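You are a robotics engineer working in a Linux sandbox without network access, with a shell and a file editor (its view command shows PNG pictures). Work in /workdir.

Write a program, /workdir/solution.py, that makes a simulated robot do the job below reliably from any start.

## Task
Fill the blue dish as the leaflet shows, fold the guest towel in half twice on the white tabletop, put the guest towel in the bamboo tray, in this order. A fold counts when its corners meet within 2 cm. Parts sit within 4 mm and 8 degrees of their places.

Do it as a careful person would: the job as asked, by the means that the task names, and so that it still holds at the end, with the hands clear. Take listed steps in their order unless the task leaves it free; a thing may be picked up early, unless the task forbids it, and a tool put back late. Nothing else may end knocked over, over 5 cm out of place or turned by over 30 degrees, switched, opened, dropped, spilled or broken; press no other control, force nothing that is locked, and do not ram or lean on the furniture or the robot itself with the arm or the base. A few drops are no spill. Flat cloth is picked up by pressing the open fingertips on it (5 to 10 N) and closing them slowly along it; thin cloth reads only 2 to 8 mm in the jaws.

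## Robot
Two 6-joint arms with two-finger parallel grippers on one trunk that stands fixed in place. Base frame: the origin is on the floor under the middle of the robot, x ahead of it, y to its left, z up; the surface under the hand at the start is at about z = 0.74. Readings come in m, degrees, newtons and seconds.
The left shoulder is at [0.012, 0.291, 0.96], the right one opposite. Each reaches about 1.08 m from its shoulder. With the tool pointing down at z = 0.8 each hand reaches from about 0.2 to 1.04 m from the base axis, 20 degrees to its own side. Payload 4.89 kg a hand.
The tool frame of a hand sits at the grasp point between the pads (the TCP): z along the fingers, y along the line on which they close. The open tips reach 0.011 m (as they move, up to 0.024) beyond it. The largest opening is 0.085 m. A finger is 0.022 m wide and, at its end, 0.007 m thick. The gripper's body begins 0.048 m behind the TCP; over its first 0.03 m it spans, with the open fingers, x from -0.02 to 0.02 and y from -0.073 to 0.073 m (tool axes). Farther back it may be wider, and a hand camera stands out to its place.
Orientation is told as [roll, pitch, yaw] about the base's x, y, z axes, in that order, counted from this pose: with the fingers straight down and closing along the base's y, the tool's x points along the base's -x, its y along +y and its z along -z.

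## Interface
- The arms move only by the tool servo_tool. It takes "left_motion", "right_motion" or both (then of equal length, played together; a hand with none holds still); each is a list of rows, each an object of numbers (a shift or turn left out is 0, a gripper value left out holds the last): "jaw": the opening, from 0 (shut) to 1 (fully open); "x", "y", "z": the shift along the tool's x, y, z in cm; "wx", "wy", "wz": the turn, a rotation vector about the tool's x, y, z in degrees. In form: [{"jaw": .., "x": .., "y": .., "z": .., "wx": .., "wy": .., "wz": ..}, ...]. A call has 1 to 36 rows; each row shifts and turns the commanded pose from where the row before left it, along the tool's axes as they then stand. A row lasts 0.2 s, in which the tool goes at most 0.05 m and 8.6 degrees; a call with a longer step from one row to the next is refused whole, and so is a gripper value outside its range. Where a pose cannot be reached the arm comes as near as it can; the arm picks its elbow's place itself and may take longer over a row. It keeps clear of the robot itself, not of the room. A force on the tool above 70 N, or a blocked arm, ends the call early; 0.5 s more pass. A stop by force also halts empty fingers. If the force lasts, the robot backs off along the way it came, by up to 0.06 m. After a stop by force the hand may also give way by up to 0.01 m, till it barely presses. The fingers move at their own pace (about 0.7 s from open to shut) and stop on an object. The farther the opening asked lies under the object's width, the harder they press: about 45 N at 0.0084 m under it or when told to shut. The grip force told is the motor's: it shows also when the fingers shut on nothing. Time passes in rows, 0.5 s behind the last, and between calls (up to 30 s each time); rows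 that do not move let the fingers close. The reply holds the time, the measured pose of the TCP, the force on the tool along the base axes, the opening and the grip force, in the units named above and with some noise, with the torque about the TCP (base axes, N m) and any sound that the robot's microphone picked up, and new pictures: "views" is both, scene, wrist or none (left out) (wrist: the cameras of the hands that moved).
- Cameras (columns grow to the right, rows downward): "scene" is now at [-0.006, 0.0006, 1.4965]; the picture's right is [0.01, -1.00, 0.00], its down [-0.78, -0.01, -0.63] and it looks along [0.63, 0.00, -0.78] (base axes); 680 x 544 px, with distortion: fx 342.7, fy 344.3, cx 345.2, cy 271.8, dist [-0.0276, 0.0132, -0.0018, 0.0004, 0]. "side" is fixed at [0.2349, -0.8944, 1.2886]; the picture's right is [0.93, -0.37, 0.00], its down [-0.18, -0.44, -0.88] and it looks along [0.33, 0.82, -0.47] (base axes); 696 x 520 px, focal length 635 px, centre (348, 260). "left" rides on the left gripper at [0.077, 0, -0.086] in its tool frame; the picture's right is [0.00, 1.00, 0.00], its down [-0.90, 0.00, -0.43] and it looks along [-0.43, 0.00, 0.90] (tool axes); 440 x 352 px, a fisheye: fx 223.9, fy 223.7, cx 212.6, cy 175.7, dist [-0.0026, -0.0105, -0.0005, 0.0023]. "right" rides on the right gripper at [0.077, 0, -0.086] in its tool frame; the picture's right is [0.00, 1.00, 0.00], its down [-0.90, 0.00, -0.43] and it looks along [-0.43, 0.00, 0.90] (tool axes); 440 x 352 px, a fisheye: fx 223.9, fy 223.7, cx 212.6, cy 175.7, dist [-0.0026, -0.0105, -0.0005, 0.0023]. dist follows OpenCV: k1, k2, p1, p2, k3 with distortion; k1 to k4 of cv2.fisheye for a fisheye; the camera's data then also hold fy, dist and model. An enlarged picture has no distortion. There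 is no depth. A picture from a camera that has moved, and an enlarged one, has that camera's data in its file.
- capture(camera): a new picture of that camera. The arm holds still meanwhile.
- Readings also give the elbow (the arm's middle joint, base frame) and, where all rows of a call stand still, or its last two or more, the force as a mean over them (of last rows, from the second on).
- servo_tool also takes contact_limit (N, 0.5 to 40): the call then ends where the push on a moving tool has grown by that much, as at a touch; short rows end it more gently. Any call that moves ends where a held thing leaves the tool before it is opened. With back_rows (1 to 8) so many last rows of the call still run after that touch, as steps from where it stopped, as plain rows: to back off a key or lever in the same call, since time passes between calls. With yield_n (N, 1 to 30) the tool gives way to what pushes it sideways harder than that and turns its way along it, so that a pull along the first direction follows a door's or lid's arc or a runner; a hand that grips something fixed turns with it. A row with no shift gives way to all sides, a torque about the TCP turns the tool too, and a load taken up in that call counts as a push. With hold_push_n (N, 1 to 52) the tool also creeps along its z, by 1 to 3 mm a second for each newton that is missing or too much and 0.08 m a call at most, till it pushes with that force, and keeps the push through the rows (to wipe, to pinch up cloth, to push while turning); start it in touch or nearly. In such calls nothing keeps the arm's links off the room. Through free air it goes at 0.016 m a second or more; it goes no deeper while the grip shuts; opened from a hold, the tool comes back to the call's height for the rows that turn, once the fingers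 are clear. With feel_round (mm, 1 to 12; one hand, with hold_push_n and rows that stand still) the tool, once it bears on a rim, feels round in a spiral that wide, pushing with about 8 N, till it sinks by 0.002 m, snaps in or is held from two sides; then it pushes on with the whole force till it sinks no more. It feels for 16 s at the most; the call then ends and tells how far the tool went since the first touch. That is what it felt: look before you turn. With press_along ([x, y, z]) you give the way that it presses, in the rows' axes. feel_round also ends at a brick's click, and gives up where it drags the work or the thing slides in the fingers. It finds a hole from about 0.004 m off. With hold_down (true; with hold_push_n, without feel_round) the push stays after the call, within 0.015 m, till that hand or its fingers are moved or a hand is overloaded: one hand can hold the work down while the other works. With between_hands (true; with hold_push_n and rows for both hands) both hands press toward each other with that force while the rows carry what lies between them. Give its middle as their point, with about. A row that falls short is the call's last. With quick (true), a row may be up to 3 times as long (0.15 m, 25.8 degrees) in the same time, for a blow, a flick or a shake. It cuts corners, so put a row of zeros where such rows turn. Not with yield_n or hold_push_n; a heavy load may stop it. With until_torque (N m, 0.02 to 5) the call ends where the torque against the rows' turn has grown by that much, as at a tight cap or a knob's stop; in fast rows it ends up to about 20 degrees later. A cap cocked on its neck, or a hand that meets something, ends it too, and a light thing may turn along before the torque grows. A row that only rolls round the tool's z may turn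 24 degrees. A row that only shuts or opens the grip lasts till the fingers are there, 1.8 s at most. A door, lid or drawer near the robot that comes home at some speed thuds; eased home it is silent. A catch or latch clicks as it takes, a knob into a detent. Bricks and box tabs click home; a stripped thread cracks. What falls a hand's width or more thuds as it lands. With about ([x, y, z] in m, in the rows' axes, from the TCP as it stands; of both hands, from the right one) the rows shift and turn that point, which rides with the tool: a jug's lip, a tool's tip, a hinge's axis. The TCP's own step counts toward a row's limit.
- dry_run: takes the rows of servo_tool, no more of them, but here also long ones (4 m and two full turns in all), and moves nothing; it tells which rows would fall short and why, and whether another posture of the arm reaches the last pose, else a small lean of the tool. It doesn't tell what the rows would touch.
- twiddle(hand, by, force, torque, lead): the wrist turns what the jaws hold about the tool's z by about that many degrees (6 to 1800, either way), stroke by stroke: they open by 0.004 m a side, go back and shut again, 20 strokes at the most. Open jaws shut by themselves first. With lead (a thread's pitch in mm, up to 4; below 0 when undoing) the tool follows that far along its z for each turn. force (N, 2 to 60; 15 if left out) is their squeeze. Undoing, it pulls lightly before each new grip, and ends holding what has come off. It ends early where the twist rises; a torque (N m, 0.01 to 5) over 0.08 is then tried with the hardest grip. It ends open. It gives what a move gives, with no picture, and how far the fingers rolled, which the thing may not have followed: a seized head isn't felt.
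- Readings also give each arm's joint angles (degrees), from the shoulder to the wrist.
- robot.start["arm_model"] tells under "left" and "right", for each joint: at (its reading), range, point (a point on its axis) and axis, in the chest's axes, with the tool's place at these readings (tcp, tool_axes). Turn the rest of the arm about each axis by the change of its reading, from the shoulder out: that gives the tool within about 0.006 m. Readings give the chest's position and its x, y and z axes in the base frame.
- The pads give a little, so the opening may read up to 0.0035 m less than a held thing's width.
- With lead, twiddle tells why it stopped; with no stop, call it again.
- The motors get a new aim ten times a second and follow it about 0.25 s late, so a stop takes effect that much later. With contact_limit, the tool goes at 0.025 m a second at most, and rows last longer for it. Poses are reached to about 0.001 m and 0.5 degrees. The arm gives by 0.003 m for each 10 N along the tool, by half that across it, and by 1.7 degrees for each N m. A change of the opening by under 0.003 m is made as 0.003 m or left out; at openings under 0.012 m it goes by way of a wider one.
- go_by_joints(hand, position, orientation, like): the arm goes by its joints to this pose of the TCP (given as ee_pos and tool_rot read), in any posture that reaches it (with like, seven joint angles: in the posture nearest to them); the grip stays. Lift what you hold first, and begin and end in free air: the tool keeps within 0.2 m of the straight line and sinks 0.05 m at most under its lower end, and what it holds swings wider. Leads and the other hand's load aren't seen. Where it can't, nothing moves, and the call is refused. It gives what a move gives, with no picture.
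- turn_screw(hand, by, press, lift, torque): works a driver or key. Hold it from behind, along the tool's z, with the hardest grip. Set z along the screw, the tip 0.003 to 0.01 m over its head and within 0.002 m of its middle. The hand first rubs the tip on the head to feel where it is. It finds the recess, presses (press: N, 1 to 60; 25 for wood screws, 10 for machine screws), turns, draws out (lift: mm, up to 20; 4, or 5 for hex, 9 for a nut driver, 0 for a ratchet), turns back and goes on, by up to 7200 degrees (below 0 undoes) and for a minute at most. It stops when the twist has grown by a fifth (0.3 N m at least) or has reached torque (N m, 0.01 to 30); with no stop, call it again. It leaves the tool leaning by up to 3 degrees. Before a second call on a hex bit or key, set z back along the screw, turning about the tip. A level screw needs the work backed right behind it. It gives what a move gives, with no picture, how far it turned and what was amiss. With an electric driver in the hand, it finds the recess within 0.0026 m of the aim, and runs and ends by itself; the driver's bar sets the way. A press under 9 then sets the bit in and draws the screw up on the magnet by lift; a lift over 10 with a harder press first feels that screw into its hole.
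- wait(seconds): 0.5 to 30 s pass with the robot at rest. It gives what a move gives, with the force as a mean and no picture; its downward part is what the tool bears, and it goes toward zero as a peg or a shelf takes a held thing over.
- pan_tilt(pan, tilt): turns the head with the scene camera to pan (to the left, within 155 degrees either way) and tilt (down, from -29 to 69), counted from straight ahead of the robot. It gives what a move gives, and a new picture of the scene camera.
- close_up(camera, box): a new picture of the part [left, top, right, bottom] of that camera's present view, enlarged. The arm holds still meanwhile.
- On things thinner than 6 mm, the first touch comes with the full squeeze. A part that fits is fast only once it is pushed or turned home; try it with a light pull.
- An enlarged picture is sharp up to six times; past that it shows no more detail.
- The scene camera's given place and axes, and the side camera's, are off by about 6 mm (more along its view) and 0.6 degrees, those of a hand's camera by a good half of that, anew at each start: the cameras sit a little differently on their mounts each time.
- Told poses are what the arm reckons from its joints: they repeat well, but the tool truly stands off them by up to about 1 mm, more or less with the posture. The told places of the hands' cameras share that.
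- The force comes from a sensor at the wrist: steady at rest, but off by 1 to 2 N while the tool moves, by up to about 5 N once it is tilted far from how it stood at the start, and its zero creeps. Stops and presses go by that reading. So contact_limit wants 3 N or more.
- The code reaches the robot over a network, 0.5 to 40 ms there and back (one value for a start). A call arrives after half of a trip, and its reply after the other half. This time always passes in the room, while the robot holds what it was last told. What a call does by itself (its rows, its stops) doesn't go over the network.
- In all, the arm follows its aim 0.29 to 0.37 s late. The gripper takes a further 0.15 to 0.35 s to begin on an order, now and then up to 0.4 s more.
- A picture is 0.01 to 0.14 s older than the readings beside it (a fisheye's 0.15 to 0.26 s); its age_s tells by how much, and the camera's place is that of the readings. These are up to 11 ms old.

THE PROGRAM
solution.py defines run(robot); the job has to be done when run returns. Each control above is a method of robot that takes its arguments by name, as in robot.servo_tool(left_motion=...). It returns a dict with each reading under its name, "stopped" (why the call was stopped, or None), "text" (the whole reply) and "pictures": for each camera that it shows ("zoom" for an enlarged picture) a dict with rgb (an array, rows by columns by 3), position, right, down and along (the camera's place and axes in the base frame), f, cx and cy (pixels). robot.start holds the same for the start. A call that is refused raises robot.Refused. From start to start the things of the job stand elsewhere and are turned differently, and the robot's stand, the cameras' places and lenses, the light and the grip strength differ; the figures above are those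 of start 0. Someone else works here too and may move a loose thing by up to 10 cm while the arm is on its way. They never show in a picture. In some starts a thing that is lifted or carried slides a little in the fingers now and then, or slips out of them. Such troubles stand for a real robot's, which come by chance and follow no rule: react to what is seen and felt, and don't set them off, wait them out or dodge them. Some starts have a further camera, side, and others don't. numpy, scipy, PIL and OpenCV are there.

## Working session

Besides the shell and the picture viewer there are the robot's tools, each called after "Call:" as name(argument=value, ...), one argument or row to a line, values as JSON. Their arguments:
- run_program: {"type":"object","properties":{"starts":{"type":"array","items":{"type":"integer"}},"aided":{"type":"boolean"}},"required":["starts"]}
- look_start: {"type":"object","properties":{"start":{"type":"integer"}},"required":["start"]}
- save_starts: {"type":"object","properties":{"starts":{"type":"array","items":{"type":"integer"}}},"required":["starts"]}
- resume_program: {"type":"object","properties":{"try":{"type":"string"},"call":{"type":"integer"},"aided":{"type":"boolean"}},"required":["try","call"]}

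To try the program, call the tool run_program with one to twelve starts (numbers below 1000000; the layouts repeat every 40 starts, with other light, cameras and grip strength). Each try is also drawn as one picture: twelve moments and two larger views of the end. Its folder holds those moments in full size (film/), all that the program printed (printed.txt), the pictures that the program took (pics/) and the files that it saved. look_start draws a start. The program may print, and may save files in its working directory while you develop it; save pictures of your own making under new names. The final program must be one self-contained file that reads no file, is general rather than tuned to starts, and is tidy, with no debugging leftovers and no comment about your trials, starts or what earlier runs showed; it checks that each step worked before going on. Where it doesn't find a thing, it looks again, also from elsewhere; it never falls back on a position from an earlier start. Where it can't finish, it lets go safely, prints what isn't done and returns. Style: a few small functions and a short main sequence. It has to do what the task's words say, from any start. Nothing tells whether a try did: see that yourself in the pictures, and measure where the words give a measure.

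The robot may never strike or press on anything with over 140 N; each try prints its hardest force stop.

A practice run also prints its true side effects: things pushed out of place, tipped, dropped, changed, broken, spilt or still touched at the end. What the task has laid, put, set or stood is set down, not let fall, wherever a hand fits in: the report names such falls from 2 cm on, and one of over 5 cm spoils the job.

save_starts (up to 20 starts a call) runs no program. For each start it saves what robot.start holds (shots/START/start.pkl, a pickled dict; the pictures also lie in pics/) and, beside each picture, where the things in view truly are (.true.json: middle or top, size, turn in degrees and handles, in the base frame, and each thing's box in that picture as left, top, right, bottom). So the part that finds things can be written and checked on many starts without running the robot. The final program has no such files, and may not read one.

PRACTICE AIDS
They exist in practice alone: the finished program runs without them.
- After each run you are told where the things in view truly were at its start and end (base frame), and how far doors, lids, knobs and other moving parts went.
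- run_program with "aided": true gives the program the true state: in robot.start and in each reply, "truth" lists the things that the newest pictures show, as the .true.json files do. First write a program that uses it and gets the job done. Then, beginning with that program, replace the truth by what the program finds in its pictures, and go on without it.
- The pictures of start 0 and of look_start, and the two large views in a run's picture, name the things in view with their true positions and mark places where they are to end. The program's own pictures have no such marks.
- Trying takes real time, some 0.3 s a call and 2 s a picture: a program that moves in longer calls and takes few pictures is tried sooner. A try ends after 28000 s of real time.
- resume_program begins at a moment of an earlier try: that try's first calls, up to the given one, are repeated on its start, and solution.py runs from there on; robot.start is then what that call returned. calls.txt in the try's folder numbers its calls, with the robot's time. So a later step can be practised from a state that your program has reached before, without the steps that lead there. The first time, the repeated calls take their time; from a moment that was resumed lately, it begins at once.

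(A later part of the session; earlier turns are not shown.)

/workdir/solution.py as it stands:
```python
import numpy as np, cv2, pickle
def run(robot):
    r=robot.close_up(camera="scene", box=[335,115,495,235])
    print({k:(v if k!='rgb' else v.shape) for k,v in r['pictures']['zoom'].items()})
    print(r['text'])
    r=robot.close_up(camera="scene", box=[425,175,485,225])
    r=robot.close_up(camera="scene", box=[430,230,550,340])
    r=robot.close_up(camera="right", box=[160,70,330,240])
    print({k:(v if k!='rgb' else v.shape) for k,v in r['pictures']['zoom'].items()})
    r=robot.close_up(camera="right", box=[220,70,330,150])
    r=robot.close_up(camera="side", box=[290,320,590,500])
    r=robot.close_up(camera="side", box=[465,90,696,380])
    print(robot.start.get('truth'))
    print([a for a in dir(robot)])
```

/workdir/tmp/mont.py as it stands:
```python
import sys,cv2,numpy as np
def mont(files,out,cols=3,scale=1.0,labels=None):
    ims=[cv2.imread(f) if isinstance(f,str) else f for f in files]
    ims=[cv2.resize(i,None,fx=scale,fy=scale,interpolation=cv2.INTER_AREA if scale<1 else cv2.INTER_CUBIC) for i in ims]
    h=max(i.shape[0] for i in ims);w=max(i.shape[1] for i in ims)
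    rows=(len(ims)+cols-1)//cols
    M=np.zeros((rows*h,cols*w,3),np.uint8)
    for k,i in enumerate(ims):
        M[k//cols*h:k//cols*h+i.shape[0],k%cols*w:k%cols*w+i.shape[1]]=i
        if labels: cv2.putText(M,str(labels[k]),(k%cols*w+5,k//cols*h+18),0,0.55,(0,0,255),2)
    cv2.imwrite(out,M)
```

```bash
cd /workdir; ls -R runs/002_start0; cat runs/002_start0/calls.txt; python3 -c "
import sys,glob; sys.path.insert(0,'tmp')
from mont import *
f=sorted(glob.glob('runs/002_start0/pics/*zoom*.png')); print(f)
mont(f[:6],'tmp/m0.png',3)
"
```

```text
runs/002_start0:
calls.txt
film
film.png
pics
printed.txt
solution.py

runs/002_start0/film:
00_0s.png
01_0s.png
02_0s.png
03_0s.png
04_0s.png
05_0s.png
06_0s.png
07_0s.png
08_0s.png
09_0s.png
10_0s.png
11_0s.png

runs/002_start0/pics:
000_left.json
000_left.png
000_right.json
000_right.png
000_scene.json
000_scene.png
000_side.json
000_side.png
001_zoom.json
001_zoom.png
002_zoom.json
002_zoom.png
003_zoom.json
003_zoom.png
004_zoom.json
004_zoom.png
005_zoom.json
005_zoom.png
006_zoom.json
006_zoom.png
007_zoom.json
007_zoom.png
1 0.1 s close_up
2 0.1 s close_up
3 0.1 s close_up
4 0.1 s close_up
5 0.1 s close_up
6 0.1 s close_up
7 0.1 s close_up
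['runs/002_start0/pics/001_zoom.png', 'runs/002_start0/pics/002_zoom.png', 'runs/002_start0/pics/003_zoom.png', 'runs/002_start0/pics/004_zoom.png', 'runs/002_start0/pics/005_zoom.png', 'runs/002_start0/pics/006_zoom.png', 'runs/002_start0/pics/007_zoom.png']
```

View /workdir/tmp/m0.png

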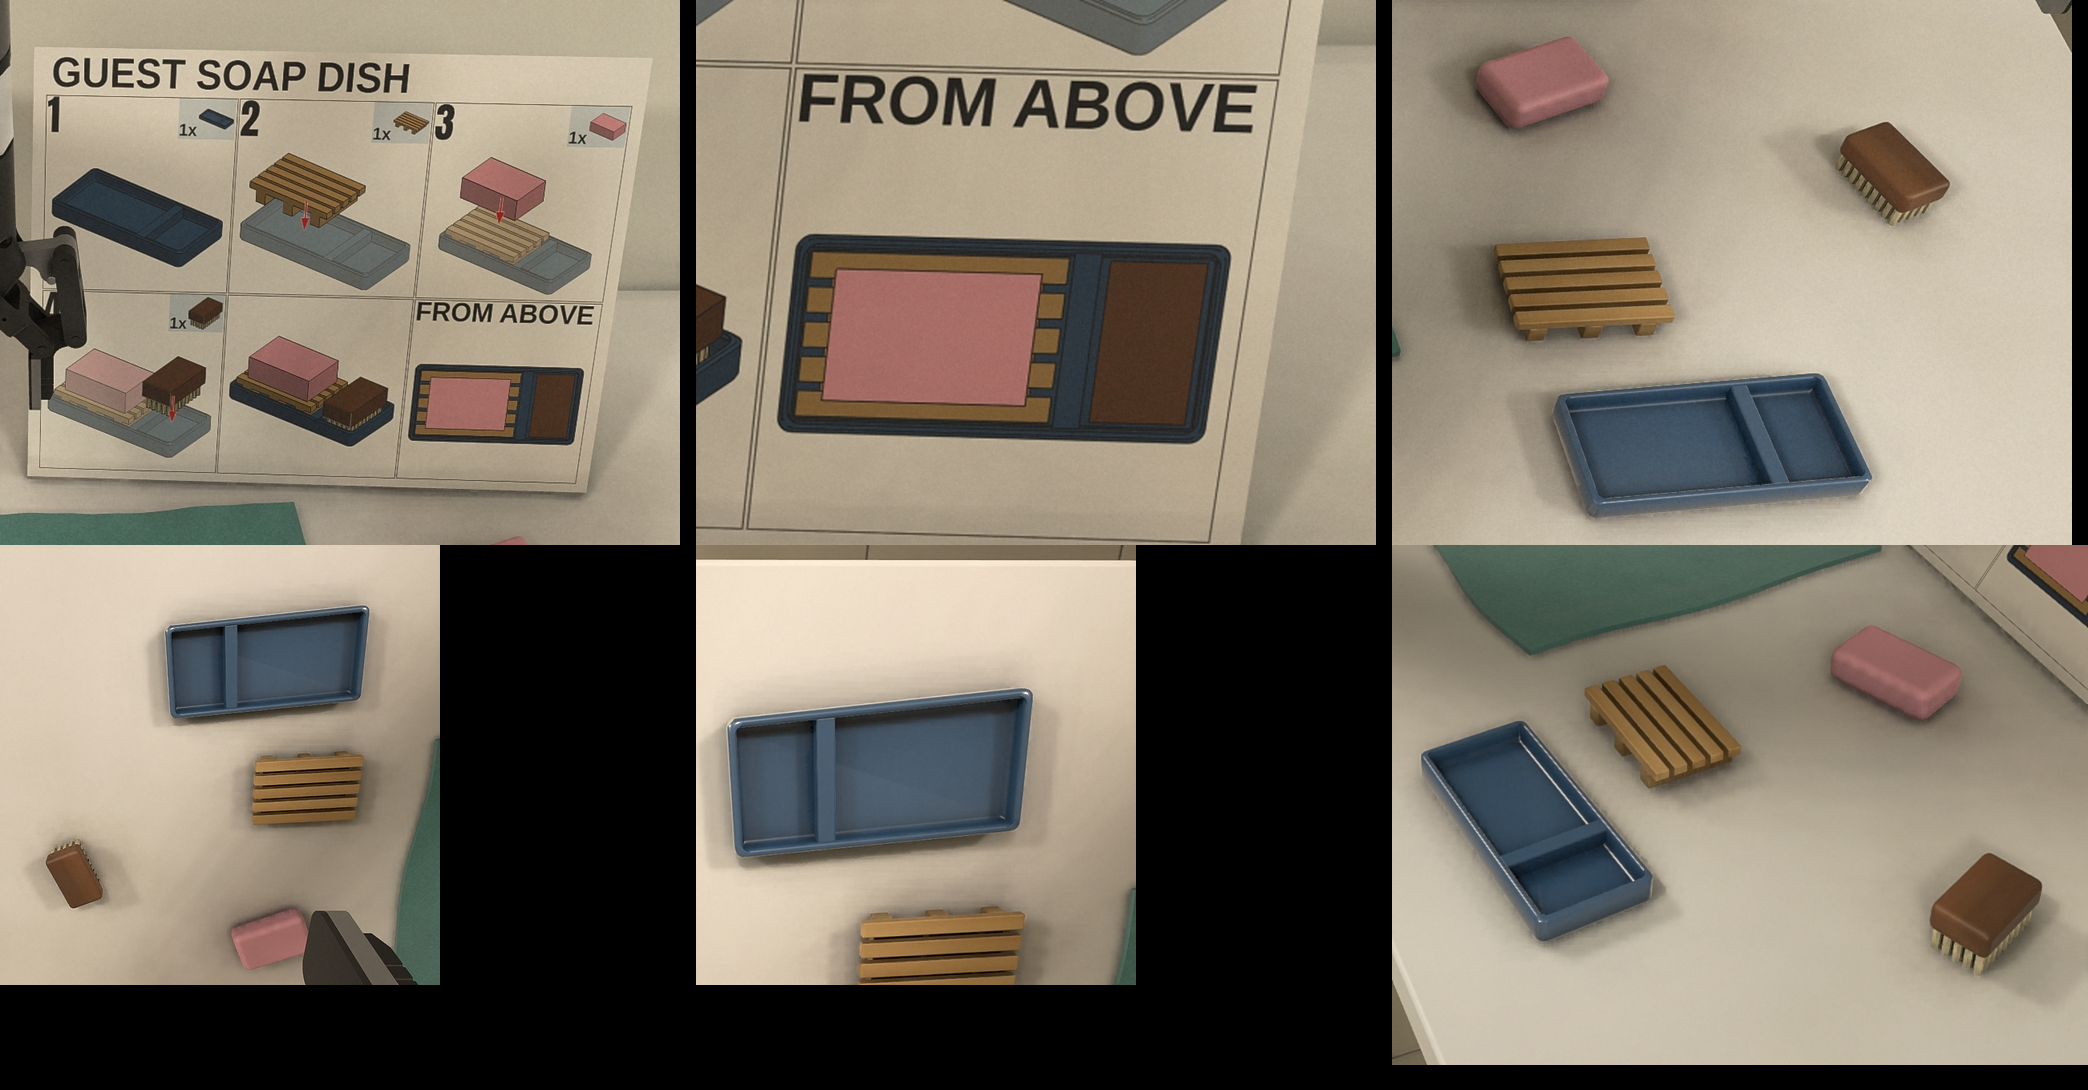

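```bash
cd /workdir; python3 -c "
import cv2,numpy as np
im=cv2.imread('runs/002_start0/pics/002_zoom.png')
cv2.imwrite('tmp/a.png',cv2.resize(im[210:470,60:560],None,fx=3.5,fy=3.5,interpolation=cv2.INTER_CUBIC))
im=cv2.imread('runs/002_start0/pics/001_zoom.png')
cv2.imwrite('tmp/b.png',cv2.resize(im[90:490,30:640],None,fx=2.5,fy=2.5,interpolation=cv2.INTER_CUBIC))
"
```

```text
(no output)
```

View /workdir/tmp/a.png

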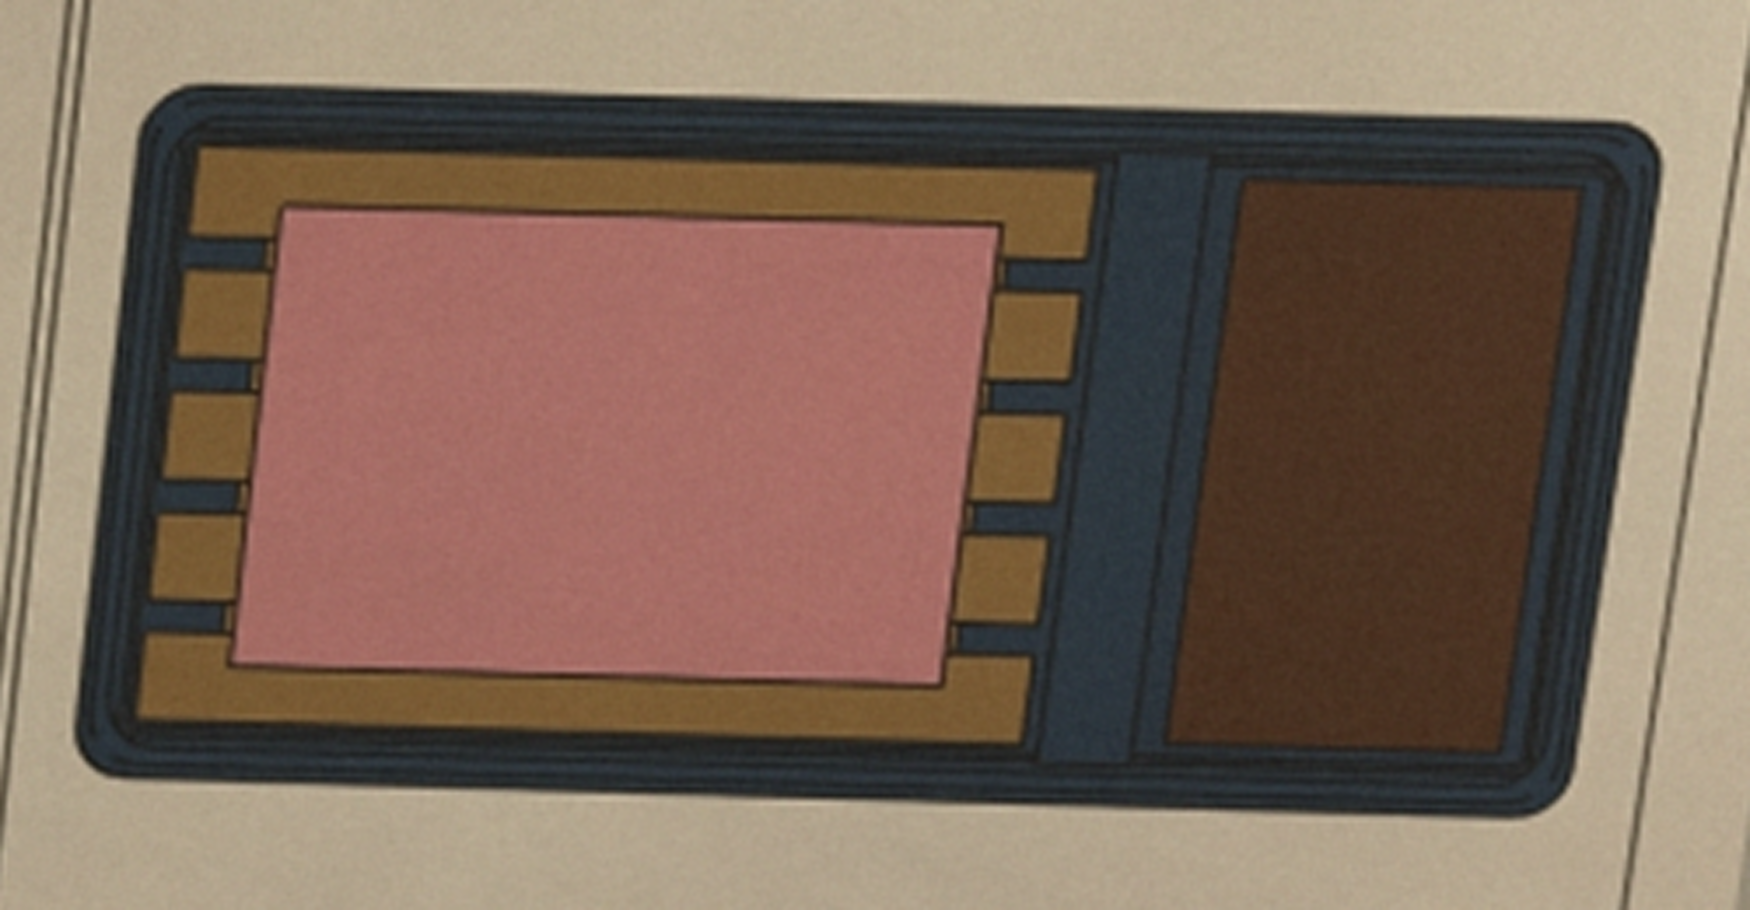

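View /workdir/tmp/b.png

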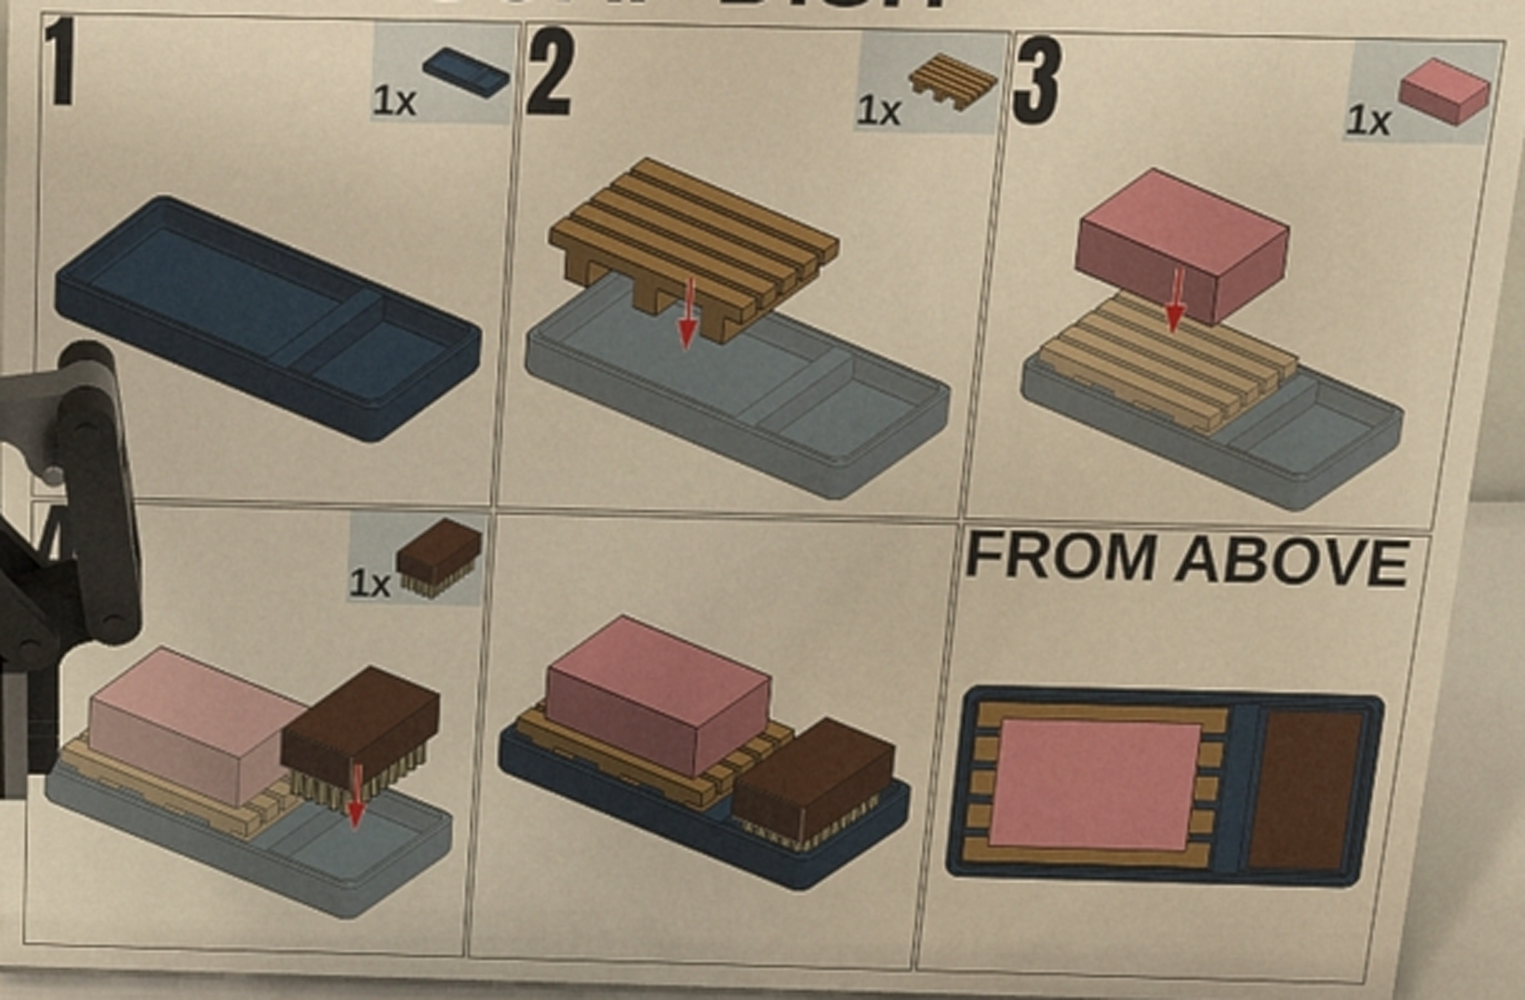

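```bash
cd /workdir; python3 -c "
import cv2,numpy as np
src=np.float32([(197,147),(1098,170),(1023,745),(135,718),(281,207),(1002,225),(943,686),(230,663)])
dst=np.float32([(-42.5,27.5),(42.5,27.5),(42.5,-27.5),(-42.5,-27.5),(-34,22),(34,22),(34,-22),(-34,-22)])
H,_=cv2.findHomography(src[:4],dst[:4])
f=lambda p:cv2.perspectiveTransform(np.float32(p)[None],H)[0].round(1)
print(f(src))
print('brush',f([(1241,180),(1581,187),(1502,752),(1167,742)]))
print('divider',f([(1117,154),(1212,155),(1130,763),(1037,761)]))
print('outer',f([(107,430),(1620,470),(900,103),(820,797)]))
"
python3 -c "
import json,pickle,numpy as np
for i in range(20):
    t={}
    for c in ['scene','side','left','right']:
      try:
        for x in json.load(open(f'shots/{i}/pics/000_{c}.true.json'))['things']: t[x['name']]=x
      except FileNotFoundError: pass
    s=pickle.load(open(f'shots/{i}/start.pkl','rb'))
    T=np.array(t['white tabletop']['top'])
    def r(n):
        if n not in t: return None
        return [float(v) for v in (np.array(t[n].get('centre',t[n].get('top')))-T)[:2].round(3)],t[n].get('yaw')
    C=np.array(t['guest towel']['own_corners']); d=C[0]-C[1]
    print(i,T[:2],'side' in s['pictures'],'dish',r('guest dish'),'towel',r('guest towel')[0],round(np.degrees(np.arctan2(d[1],d[0]))-90,1),'tray',r('bamboo tray'),'leaf',r('leaflet'), C[:,0].max())
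print(set(t))
"
```

```text
[[-42.5  27.5]
 [ 42.5  27.5]
 [ 42.5 -27.5]
 [-42.5 -27.5]
 [-33.9  22. ]
 [ 34.2  22.1]
 [ 34.2 -22. ]
 [-34.  -21.9]]
brush [[ 56.   26.9]
 [ 87.6  27.1]
 [ 87.7 -26.8]
 [ 56.1 -26.8]]
divider [[ 44.1  29. ]
 [ 52.9  29.2]
 [ 52.8 -28.9]
 [ 44.  -29. ]]
outer [[-48.2   0.3]
 [ 95.    0.5]
 [ 23.2  33.3]
 [ 23.9 -33.1]]
0 [0.72 0.  ] True dish ([-0.258, -0.348], -84.0) towel [-0.083, 0.018] 7.1 tray ([-0.14, 0.385], -90.0) leaf ([0.192, -0.191], -92.0) 0.797
1 [0.87 0.  ] True dish ([-0.245, -0.335], -80.0) towel [-0.13, -0.001] 7.4 tray ([-0.14, 0.385], -90.0) leaf None 0.9
2 [0.77 0.05] True dish ([-0.233, -0.466], 70.0) towel [-0.171, 0.026] 5.2 tray ([-0.14, 0.385], -90.0) leaf None 0.753
3 [0.82 0.  ] True dish ([-0.241, -0.284], -170.0) towel [-0.13, -0.001] 7.4 tray ([-0.14, 0.385], -90.0) leaf None 0.85
4 [ 0.87 -0.05] True dish ([-0.243, -0.378], 171.0) towel [-0.155, 0.022] 5.5 tray ([-0.14, 0.385], -90.0) leaf None 0.87
5 [0.92 0.1 ] True dish ([-0.233, -0.46], 52.0) towel [-0.138, 0.01] 3.8 tray ([-0.14, 0.385], -90.0) leaf None 0.931
6 [0.92 0.05] True dish ([-0.297, -0.274], -90.0) towel [-0.089, 0.013] 7.6 tray ([-0.14, 0.385], -90.0) leaf None 0.992
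7 [ 0.72 -0.05] True dish ([-0.256, -0.42], 60.0) towel [-0.114, 0.007] 12.0 tray ([-0.14, 0.385], -90.0) leaf None 0.781
8 [0.82 0.05] True dish ([-0.215, -0.323], 179.0) towel [-0.075, 0.0] 8.9 tray ([-0.14, 0.385], -90.0) leaf None 0.91
9 [0.87 0.05] True dish ([-0.102, -0.305], 26.0) towel [-0.099, 0.029] 8.9 tray ([-0.14, 0.385], -90.0) leaf None 0.937
10 [ 0.87 -0.05] True dish ([-0.187, -0.406], -101.0) towel [-0.154, 0.007] 7.1 tray ([-0.14, 0.385], -90.0) leaf None 0.877
11 [0.82 0.  ] True dish ([-0.229, -0.276], -2.0) towel [-0.147, 0.022] 8.9 tray ([-0.14, 0.385], -90.0) leaf None 0.839
12 [0.77 0.  ] True dish ([-0.069, -0.345], -17.0) towel [-0.154, -0.02] 8.6 tray ([-0.14, 0.385], -90.0) leaf None 0.781
13 [0.87 0.1 ] True dish ([-0.234, -0.4], -95.0) towel [-0.131, 0.026] 8.3 tray ([-0.14, 0.385], -90.0) leaf None 0.903
14 [0.82 0.1 ] True dish ([-0.26, -0.3], 136.0) towel [-0.1, 0.002] 5.0 tray ([-0.14, 0.385], -90.0) leaf None 0.873
15 [0.87 0.05] True dish ([-0.224, -0.5], -179.0) towel [-0.099, 0.021] 11.5 tray ([-0.14, 0.385], -90.0) leaf None 0.945
16 [0.82 0.  ] True dish ([-0.178, -0.332], -51.0) towel [-0.095, 0.019] 2.2 tray ([-0.14, 0.385], -90.0) leaf None 0.868
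17 [ 0.82 -0.05] True dish ([-0.221, -0.331], -113.0) towel [-0.12, 0.024] 9.2 tray ([-0.14, 0.385], -90.0) leaf None 0.867
18 [0.87 0.  ] True dish ([-0.17, -0.393], 67.0) towel [-0.131, -0.001] 7.2 tray ([-0.14, 0.385], -90.0) leaf None 0.9
19 [0.72 0.05] True dish ([-0.22, -0.34], -86.0) towel [-0.089, 0.011] 0.3 tray ([-0.14, 0.385], -90.0) leaf None 0.767
{'guest soap', 'guest nailbrush', 'white tabletop', 'guest dish', 'slatted drainer', 'bamboo tray', 'guest towel'}
```

```bash
cd /workdir; mkdir -p dev; cat > dev/lib0.py <<'E'
import numpy as np, cv2, pickle, time
from scipy.spatial.transform import Rotation as Rot
np.set_printoptions(precision=4, suppress=True, linewidth=200)
DOWN = np.diag([-1.0, 1.0, -1.0])
def ori(yaw=0, pitch=0, roll=0):
    return Rot.from_euler('xyz', [roll, pitch, yaw], degrees=True).as_matrix() @ DOWN
class Rig:
    def __init__(s, robot):
        s.robot = robot; s.r = dict(robot.start)
    def call(s, name, **k):
        r = getattr(s.robot, name)(**k)
        s.r.update(r); s.last = r
        if r.get('stopped'): print('  stopped:', r['stopped'])
        return r
    def pose(s, h):
        r, p, y = s.r[h + '_tool_rot']
        return np.array(s.r[h + '_ee_pos']), ori(y, p, r)
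    def rows(s, start, path, jaws=None):
        p, R = start; out = []
        for i, (q, Q) in enumerate(path):
            d = R.T @ (q - p) * 100; w = Rot.from_matrix(R.T @ Q).as_rotvec(degrees=True)
            row = dict(zip(['x','y','z','wx','wy','wz'], map(float, [*d, *w])))
            if jaws is not None: row['jaw'] = float(jaws[i])
            out.append(row); p, R = q, Q
        return out
    def line(s, a, b, n):
        w = Rot.from_matrix(a[1].T @ b[1]).as_rotvec()
        return [(a[0] + (b[0] - a[0]) * t, a[1] @ Rot.from_rotvec(w * t).as_matrix()) for t in np.arange(1, n + 1) / n]
    def move(s, goals, step=0.04, jaw=None, **k):
        n = 1
        for h, (p, R) in goals.items():
            a = s.pose(h)
            n = max(n, int(np.ceil(np.linalg.norm(np.array(p) - a[0]) / step)), int(np.ceil(np.degrees(Rot.from_matrix(a[1].T @ R).magnitude()) / 8)))
        return s.follow({h: s.line(s.pose(h), (np.array(p,float), R), n) for h, (p, R) in goals.items()}, jaw, **k)
    def follow(s, paths, jaw=None, **k):
        rows = {h: s.rows(s.pose(h), P, None if jaw is None else [jaw / 0.085] * len(P)) for h, P in paths.items()}
        n = len(next(iter(rows.values())))
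        for i in range(0, n, 36):
            r = s.call('servo_tool', **{h + '_motion': R[i:i + 36] for h, R in rows.items()}, **k)
            if r['stopped']: break
        return r
    def show(s, tag, hs=('left', 'right')):
        for h in hs:
            print(tag, h, 't', s.r['time_s'], s.r[h + '_ee_pos'], s.r[h + '_tool_rot'], 'F', s.r[h + '_force'], 'w', s.r[h + '_width'], s.r[h + '_gripper_force'])
    def truth(s, name):
        for t in s.r.get('truth', []):
            if t['name'] == name: return t
    def zoom(s, cam, p, half=60):
        c = s.robot.start['pictures'][cam] if cam in s.robot.start.get('pictures', {}) else CAMS[cam]
        d = np.array(p) - c['position']; z = d @ c['along']
        u, v = c['cx'] + c['f'] * (d @ c['right']) / z, c['cy'] + c['f'] * (d @ c['down']) / z
        return s.call('close_up', camera=cam, box=[int(u - half), int(v - half * .8), int(u + half), int(v + half * .8)])
E
cat > dev/e1.py <<'E'
def run(robot):
    g = Rig(robot)
    C = np.array(g.truth('guest towel')['own_corners'])
    t0=time.time()
    for w in [0.085, 0.07, 0.055, 0.04, 0.02, 0.0]:
        g.move({'right': ([0.50, -0.55, 0.775], ori())}, jaw=w)
        g.call('wait', seconds=0.5)
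        g.show('above', ['right'])
        r = g.move({'right': ([0.50, -0.55, 0.745], ori())}, step=0.003, contact_limit=4)
        g.show('touch %.3f' % w, ['right'])
    print(r['text'])
    g.move({'right': ([0.50, -0.55, 0.85], ori())}, jaw=0.04)
    print(time.time()-t0)
    p = C[1] + [0.025, 0.03, 0]
    g.move({'right': ([p[0], p[1], 0.85], ori(0))}, jaw=0.04)
    g.move({'right': ([p[0], p[1], 0.78], ori(0))}, jaw=0.04, views='wrist')
    r = g.move({'right': ([p[0], p[1], 0.755], ori())}, step=0.003, contact_limit=4)
    g.show('touch cloth', ['right'])
    r = g.call('servo_tool', right_motion=[{}]*3+[{'jaw': j} for j in np.linspace(0.04/0.085, 0, 12)]+[{}]*3, hold_push_n=7, views='wrist')
    print(r['text'])
    g.zoom('side', p, 70)
    p0, R = g.pose('right')
    r = g.move({'right': (p0 + [0, 0, 0.05], R)}, step=0.015, views='wrist')
    g.show('lift', ['right'])
    g.zoom('side', p+[0,0,0.03], 90)
    r = g.move({'right': (p0 + [0.08, 0.02, 0.12], R)}, step=0.015, views='both')
    g.show('lift', ['right'])
    print(g.truth('guest towel'))
    g.zoom('side', p+[0.05,0.05,0.05], 140)
    print(time.time()-t0)
E
cat dev/lib0.py dev/e1.py > solution.py
```

```text
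(no output)
```

Call:
run_program(
  starts=[0],
  aided=true,
)

```text
start 0: the program ran to its end; ended at 47 s after 28 calls; force stops 0; side effects: guest towel is still touched; picture: runs/003_start0/film.png
truly, at the start (base frame, m): guest dish middle [0.462, -0.348, 0.748], turned -84.0 degrees; slatted drainer middle [0.561, -0.303, 0.748], turned 93.0 degrees; guest soap middle [0.716, -0.311, 0.751], turned -67.0 degrees; guest nailbrush middle [0.64, -0.495, 0.754], turned -67.0 degrees; guest towel middle [0.637, 0.018, 0.743], its own corners [[0.47, 0.218, 0.743], [0.522, -0.2, 0.743], [0.797, -0.177, 0.743], [0.745, 0.241, 0.743]], 100% lying open; white tabletop top [0.72, 0.0, 0.74], turned -90.0 degrees; bamboo tray top [0.58, 0.385, 0.745], turned -90.0 degrees; leaflet middle [0.912, -0.191, 0.873], turned -92.0 degrees; bamboo tray middle [0.58, 0.385, 0.751], turned -90.0 degrees
truly, at the end (base frame, m): guest dish middle [0.462, -0.348, 0.748], turned -84.0 degrees; slatted drainer middle [0.561, -0.303, 0.748], turned 93.0 degrees; guest soap middle [0.716, -0.311, 0.751], turned -67.0 degrees; guest nailbrush middle [0.64, -0.495, 0.754], turned -67.0 degrees; guest towel middle [0.649, -0.006, 0.765], its own corners [[0.457, 0.145, 0.744], [0.605, -0.166, 0.852], [0.798, -0.195, 0.743], [0.723, 0.22, 0.743]], 81% lying open; white tabletop top [0.72, 0.0, 0.74], turned -90.0 degrees; bamboo tray top [0.58, 0.385, 0.745], turned -90.0 degrees; leaflet middle [0.912, -0.191, 0.873], turned -92.0 degrees; bamboo tray middle [0.58, 0.385, 0.751], turned -90.0 degrees
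 0.0, 0.9]
left_wrist_torque: [0.02, 0.06, 0.0]
left_width: 0.0852
left_gripper_force: 0.0
left_joint angles: [20.5, 28.0, 0.0, 79.1, 107.2, 90.0, 20.5]
left_elbow: [0.244, 0.3429, 1.335]
right_ee_pos: [0.5002, -0.5498, 0.7636]
right_tool_rot: [0.1, -0.1, 0.0]
right_force: [0.0, 0.0, 1.5]
right_wrist_torque: [0.05, -0.01, 0.0]
right_width: 0.0
right_gripper_force: 33.1
right_joint angles: [-33.5, 22.0, 0.0, 130.8, 152.7, 89.9, -33.5]
right_elbow: [0.197, -0.5022, 1.3539]
right joints allow a turn about the tool's z of: [200.0, -140.0]
chest position: [0.0, -0.0001, 0.96]
chest axes: [[1.0, 0.0, 0.0], [0.0, 1.0, 0.0], [0.0, 0.0, 1.0]]
head pan, tilt: [0.4, 50.8]
stopped in row 6 (right hand): the force on the tool changed by as much as was asked; the commanded pose now lies on the row's line, as far along as the tool got
59.47249174118042
  stopped: stopped in row 8 (right hand): the force on the tool changed by as much as was asked; the commanded pose now lies on the row's line, as far along as the tool got
touch cloth right t 36.4 [0.5469, -0.1704, 0.7662] [0.0, -0.1, 0.0] F [0.1, 0.0, 2.5] w 0.0399 0.2
time_s: 42.9
left_ee_pos: [0.6444, 0.0581, 0.9778]
left_tool_rot: [0.0, 0.0, 0.0]
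left_force: [0.2, 0.4, 0.9]
left_mean force: [0.31, 0.3, 0.63]
left_wrist_torque: [-0.03, 0.05, 0.0]
left_width: 0.0852
left_gripper_force: 0.2
left_joint angles: [20.5, 28.0, 0.0, 79.1, 107.2, 90.0, 20.5]
left_elbow: [0.244, 0.3429, 1.335]
right_ee_pos: [0.5475, -0.1698, 0.7671]
right_tool_rot: [-0.1, -0.3, 0.0]
right_force: [0.9, 1.1, 6.9]
right_mean force: [0.24, 0.44, 6.95]
right_wrist_torque: [-0.08, -0.03, 0.0]
right_width: 0.0048
right_gripper_force: 29.7
right_joint angles: [13.1, 29.2, 0.0, 116.1, 145.6, 90.1, 13.1]
right_elbow: [0.26, -0.366, 1.3309]
right joints allow a turn about the tool's z of: [160.0, -180.0]
chest position: [-0.0001, -0.0001, 0.96]
chest axes: [[1.0, 0.0, 0.0001], [0.0, 1.0, -0.0001], [-0.0001, 0.0001, 1.0]]
head pan, tilt: [0.4, 50.8]
lift right t 44.4 [0.5475, -0.1705, 0.8141] [-0.1, 0.3, 0.0] F [0.4, 0.0, -0.2] w 0.0045 29.3
lift right t 46.8 [0.6273, -0.1488, 0.888] [-0.1, -0.3, 0.0] F [-0.1, 0.1, -0.2] w 0.0045 29.1
{'name': 'guest towel', 'centre': [0.649, -0.006, 0.765], 'corners': [[0.798, -0.195, 0.743], [0.723, 0.22, 0.743], [0.457, 0.145, 0.744], [0.605, -0.166, 0.852]], 'top_z': 0.877, 'own_corners': [[0.457, 0.145, 0.744], [0.605, -0.166, 0.852], [0.798, -0.195, 0.743], [0.723, 0.22, 0.743]], 'lies_open': 0.81}
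136.77103543281555
```

```bash
cd /workdir; grep -E "^(touch|above)" runs/003_start0/printed.txt; ls runs/003_start0/pics/*.png; python3 -c "
import sys,glob; sys.path.insert(0,'tmp')
from mont import *
f=[x for x in sorted(glob.glob('runs/003_start0/pics/*.png')) if '/000_' not in x]
mont(f,'tmp/m0.png',4,0.75,[x.split('/')[-1] for x in f])
"
```

```text
above right t 3.4 [0.4999, -0.5505, 0.7751] [0.0, 0.0, 0.0] F [-0.1, -0.1, 0.3] w 0.0852 0.1
touch 0.085 right t 6.2 [0.4999, -0.5505, 0.7506] [0.0, 0.0, 0.0] F [0.7, 0.1, 1.0] w 0.0852 0.4
above right t 8.8 [0.5, -0.5496, 0.7752] [0.0, 0.0, 0.0] F [0.1, 0.2, -0.4] w 0.0705 0.0
touch 0.070 right t 11.2 [0.5, -0.5494, 0.7561] [0.0, 0.0, 0.0] F [0.3, -0.1, 1.0] w 0.0705 0.1
above right t 13.8 [0.4999, -0.5504, 0.775] [0.0, 0.0, 0.0] F [0.3, 0.0, -0.6] w 0.0552 0.1
touch 0.055 right t 15.9 [0.4997, -0.5504, 0.7598] [0.0, 0.1, 0.0] F [0.5, 0.0, 1.8] w 0.0552 0.1
above right t 18.5 [0.5006, -0.5505, 0.7749] [0.0, 0.1, 0.0] F [0.1, 0.1, -0.3] w 0.0405 0.0
touch 0.040 right t 20.4 [0.4997, -0.5502, 0.7622] [0.0, 0.1, 0.0] F [0.9, 0.2, 1.4] w 0.0405 0.1
above right t 22.9 [0.5004, -0.5494, 0.775] [0.0, 0.0, 0.0] F [0.3, -0.2, -0.7] w 0.0204 0.1
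touch 0.020 right t 24.8 [0.5002, -0.5503, 0.764] [0.0, 0.1, 0.0] F [0.4, 0.4, 1.7] w 0.0204 0.2
above right t 27.4 [0.5002, -0.5498, 0.7746] [0.0, -0.5, 0.0] F [-0.3, -0.1, 0.0] w 0.0 33.0
touch 0.000 right t 29.1 [0.5002, -0.5498, 0.7636] [0.1, -0.1, 0.0] F [0.0, 0.0, 1.5] w 0.0 33.1
touch cloth right t 36.4 [0.5469, -0.1704, 0.7662] [0.0, -0.1, 0.0] F [0.1, 0.0, 2.5] w 0.0399 0.2
runs/003_start0/pics/000_left.png
runs/003_start0/pics/000_right.png
runs/003_start0/pics/000_scene.png
runs/003_start0/pics/000_side.png
runs/003_start0/pics/026_right.png
runs/003_start0/pics/029_right.png
runs/003_start0/pics/031_zoom.png
runs/003_start0/pics/032_right.png
runs/003_start0/pics/033_zoom.png
runs/003_start0/pics/034_right.png
runs/003_start0/pics/034_scene.png
runs/003_start0/pics/035_zoom.png
```

View /workdir/tmp/m0.png

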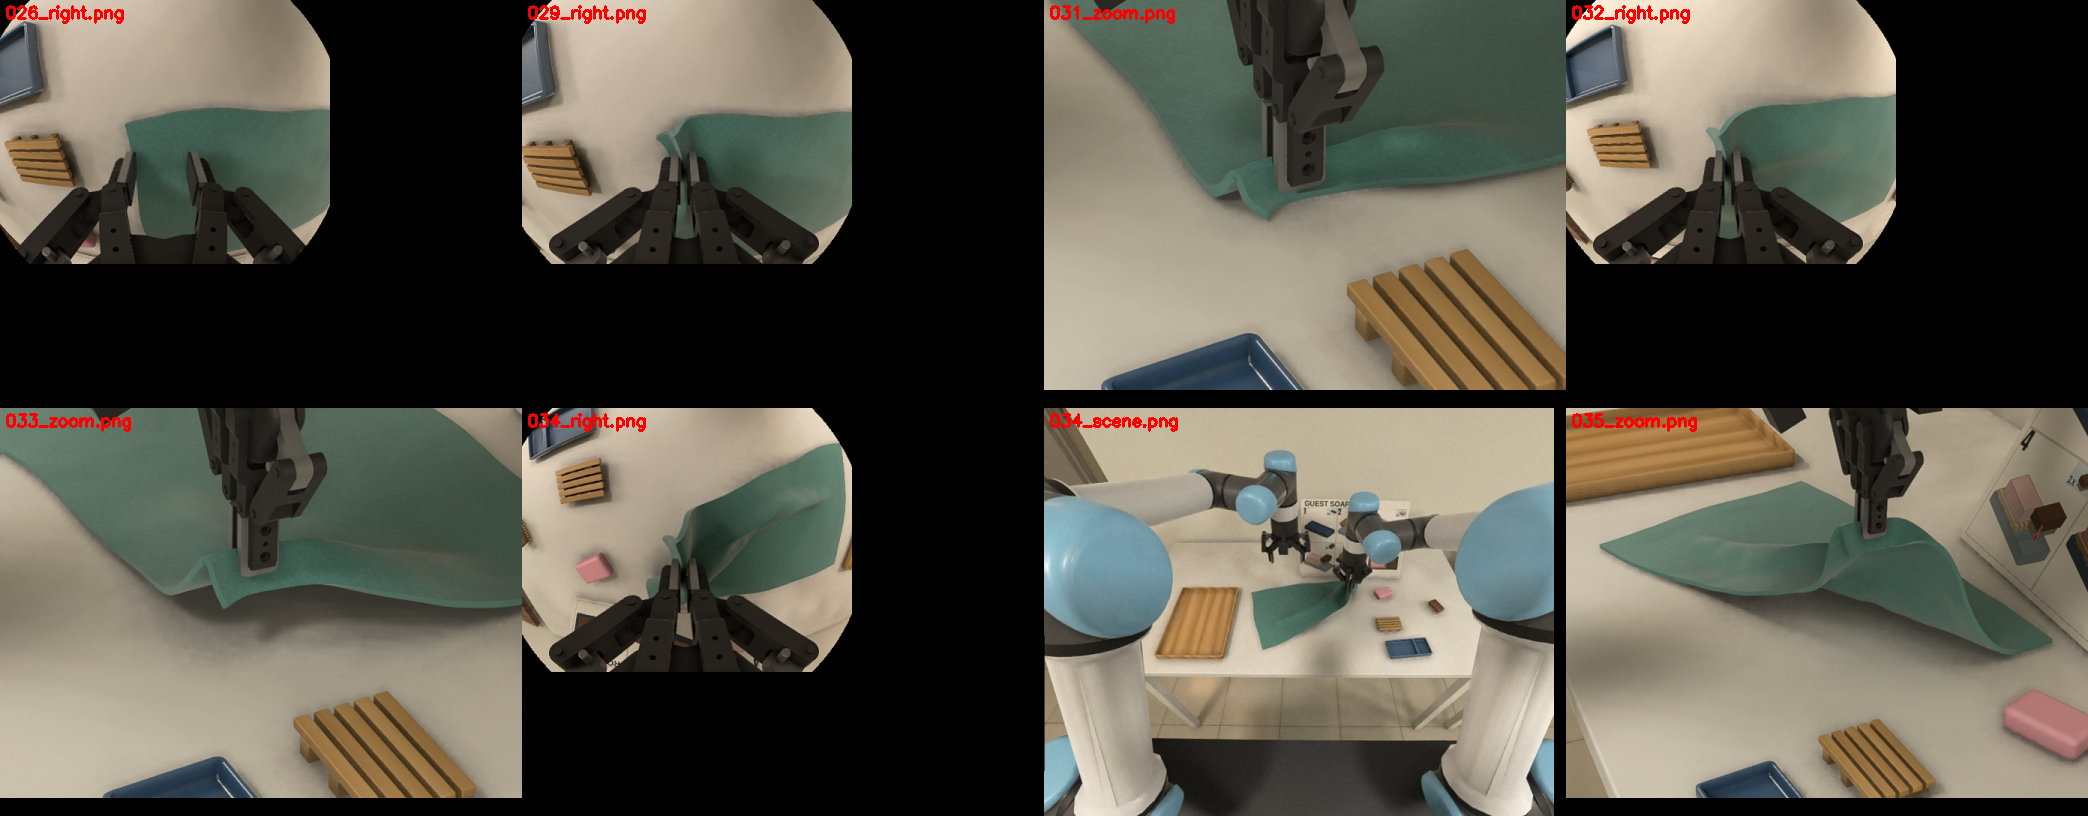

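```bash
cd /workdir; cat >> dev/lib0.py <<'E'
TABLE=0.74
def tip(w): return np.interp(w,[0,0.02,0.04,0.055,0.07,0.085],[0.0236,0.024,0.0222,0.0198,0.0161,0.0106])
def unit(v): v=np.array(v,float); return v/np.linalg.norm(v)
def ang(v): return np.degrees(np.arctan2(v[1],v[0]))
def lean(R,axis,deg): return Rot.from_rotvec(unit(axis)*np.radians(deg)).as_matrix()@R
def tcp(tp,R,w=0): return np.array(tp,float)-R[:,2]*tip(w)
Z=np.array([0,0,1.])
def report(g,tag):
    t=g.truth('guest towel')
    if t is None: print(tag,'no truth'); return
    C=np.array(t['own_corners'])
    print(tag,'corners',C.tolist(),'top',t['top_z'],'open',t['lies_open'])
    print(tag,'gaps 0-3 %.1f 1-2 %.1f 0-1 %.1f 3-2 %.1f 0-2 %.1f 1-3 %.1f'%tuple(1000*np.linalg.norm(C[a]-C[b]) for a,b in [(0,3),(1,2),(0,1),(3,2),(0,2),(1,3)]))
    return C
def pinch(g,hs,w,n=10,push=7):
    rows=[{}]*4+[{'jaw': float(j)} for j in np.linspace(w/0.085, 0, n)]+[{}]*2
    g.call('servo_tool', **{h+'_motion':rows for h in hs}, hold_push_n=push)
    g.show('pinched',hs)
E
cat > dev/e2.py <<'E'
def run(robot):
    g = Rig(robot)
    C = np.array(g.truth('guest towel')['own_corners'])
    V={0.47:0,0.439:1,0.422:2}[C[0][0]]
    t0=time.time()
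    w,inset,side,tilt,yawoff=[(0.04,0.016,0.02,45,90),(0.03,0.02,0.02,0,90),(0.035,0.018,0.018,45,0)][V]
    print('variant',V)
    u=unit(C[0]-C[1]+C[3]-C[2]); v=np.cross(u,Z)   # u left, v far
    yaw=ang(v)
    far={'left':C[3]-v*inset-u*side,'right':C[2]-v*inset+u*side}
    near={'left':C[0]+v*inset-u*side,'right':C[1]+v*inset+u*side}
    R={'left':ori(yaw-yawoff),'right':ori(yaw+yawoff)}
    H=['left','right']
    g.move({h:([*far[h][:2],0.85],R[h]) for h in H},jaw=w)
    g.move({h:([*far[h][:2],0.744+tip(w)+0.002],R[h]) for h in H},step=0.03)
    pinch(g,H,w)
    g.zoom('side',far['right'],70)
    def path(h,ts):
        out=[]
        for t in ts:
            a=np.pi*t
            p=far[h]+(near[h]-far[h])*(1-np.cos(a))/2
            p[2]=0.745+0.085*np.sin(a)+0.015*t
            Q=lean(R[h],u,-tilt*t)
            out.append((tcp(p,Q),Q))
        return out
    g.follow({h:path(h,np.linspace(0,0.5,11)[1:]) for h in H})
    g.zoom('side',(far['right']+near['right'])/2+[0,0.05,0.04],130)
    g.follow({h:path(h,np.linspace(0.5,1,11)[1:]) for h in H},views='wrist')
    g.show('down')
    g.zoom('side',(far['right']+near['right'])/2+[0,0.05,0.02],130)
    report(g,'held')
    g.call('servo_tool',**{h+'_motion':[{'jaw':0.35},{},{}] for h in H},views='wrist')
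    g.zoom('side',(far['right']+near['right'])/2+[0,0.05,0.02],130)
    g.move({h:(g.pose(h)[0]-g.pose(h)[1][:,2]*0.08,g.pose(h)[1]) for h in H},step=0.02)
    g.move({h:(near[h]+[0,0,0.2],R[h]) for h in H},views='both')
    g.zoom('side',(far['right']+near['right'])/2+[0,0.05,0.02],130)
    report(g,'end')
    print('real',time.time()-t0)
E
cat dev/lib0.py dev/e2.py > solution.py
cat > tmp/pics.py <<'E'
import sys,glob; sys.path.insert(0,'/workdir/tmp')
from mont import *
f=[]
for d in sys.argv[3:]:
    f+=[x for x in sorted(glob.glob(d)) if '/000_' not in x]
ims=[]
for x in f:
    i=cv2.imread(x); s=float(sys.argv[2])/i.shape[1]; ims.append(cv2.resize(i,None,fx=s,fy=s,interpolation=cv2.INTER_AREA))
mont(ims,'/workdir/tmp/m0.png',int(sys.argv[1]),1.0,[x.split('/')[-3][:3]+' '+x.split('/')[-1][:-4] for x in f])
print(len(f))
E
```

```text
(no output)
```

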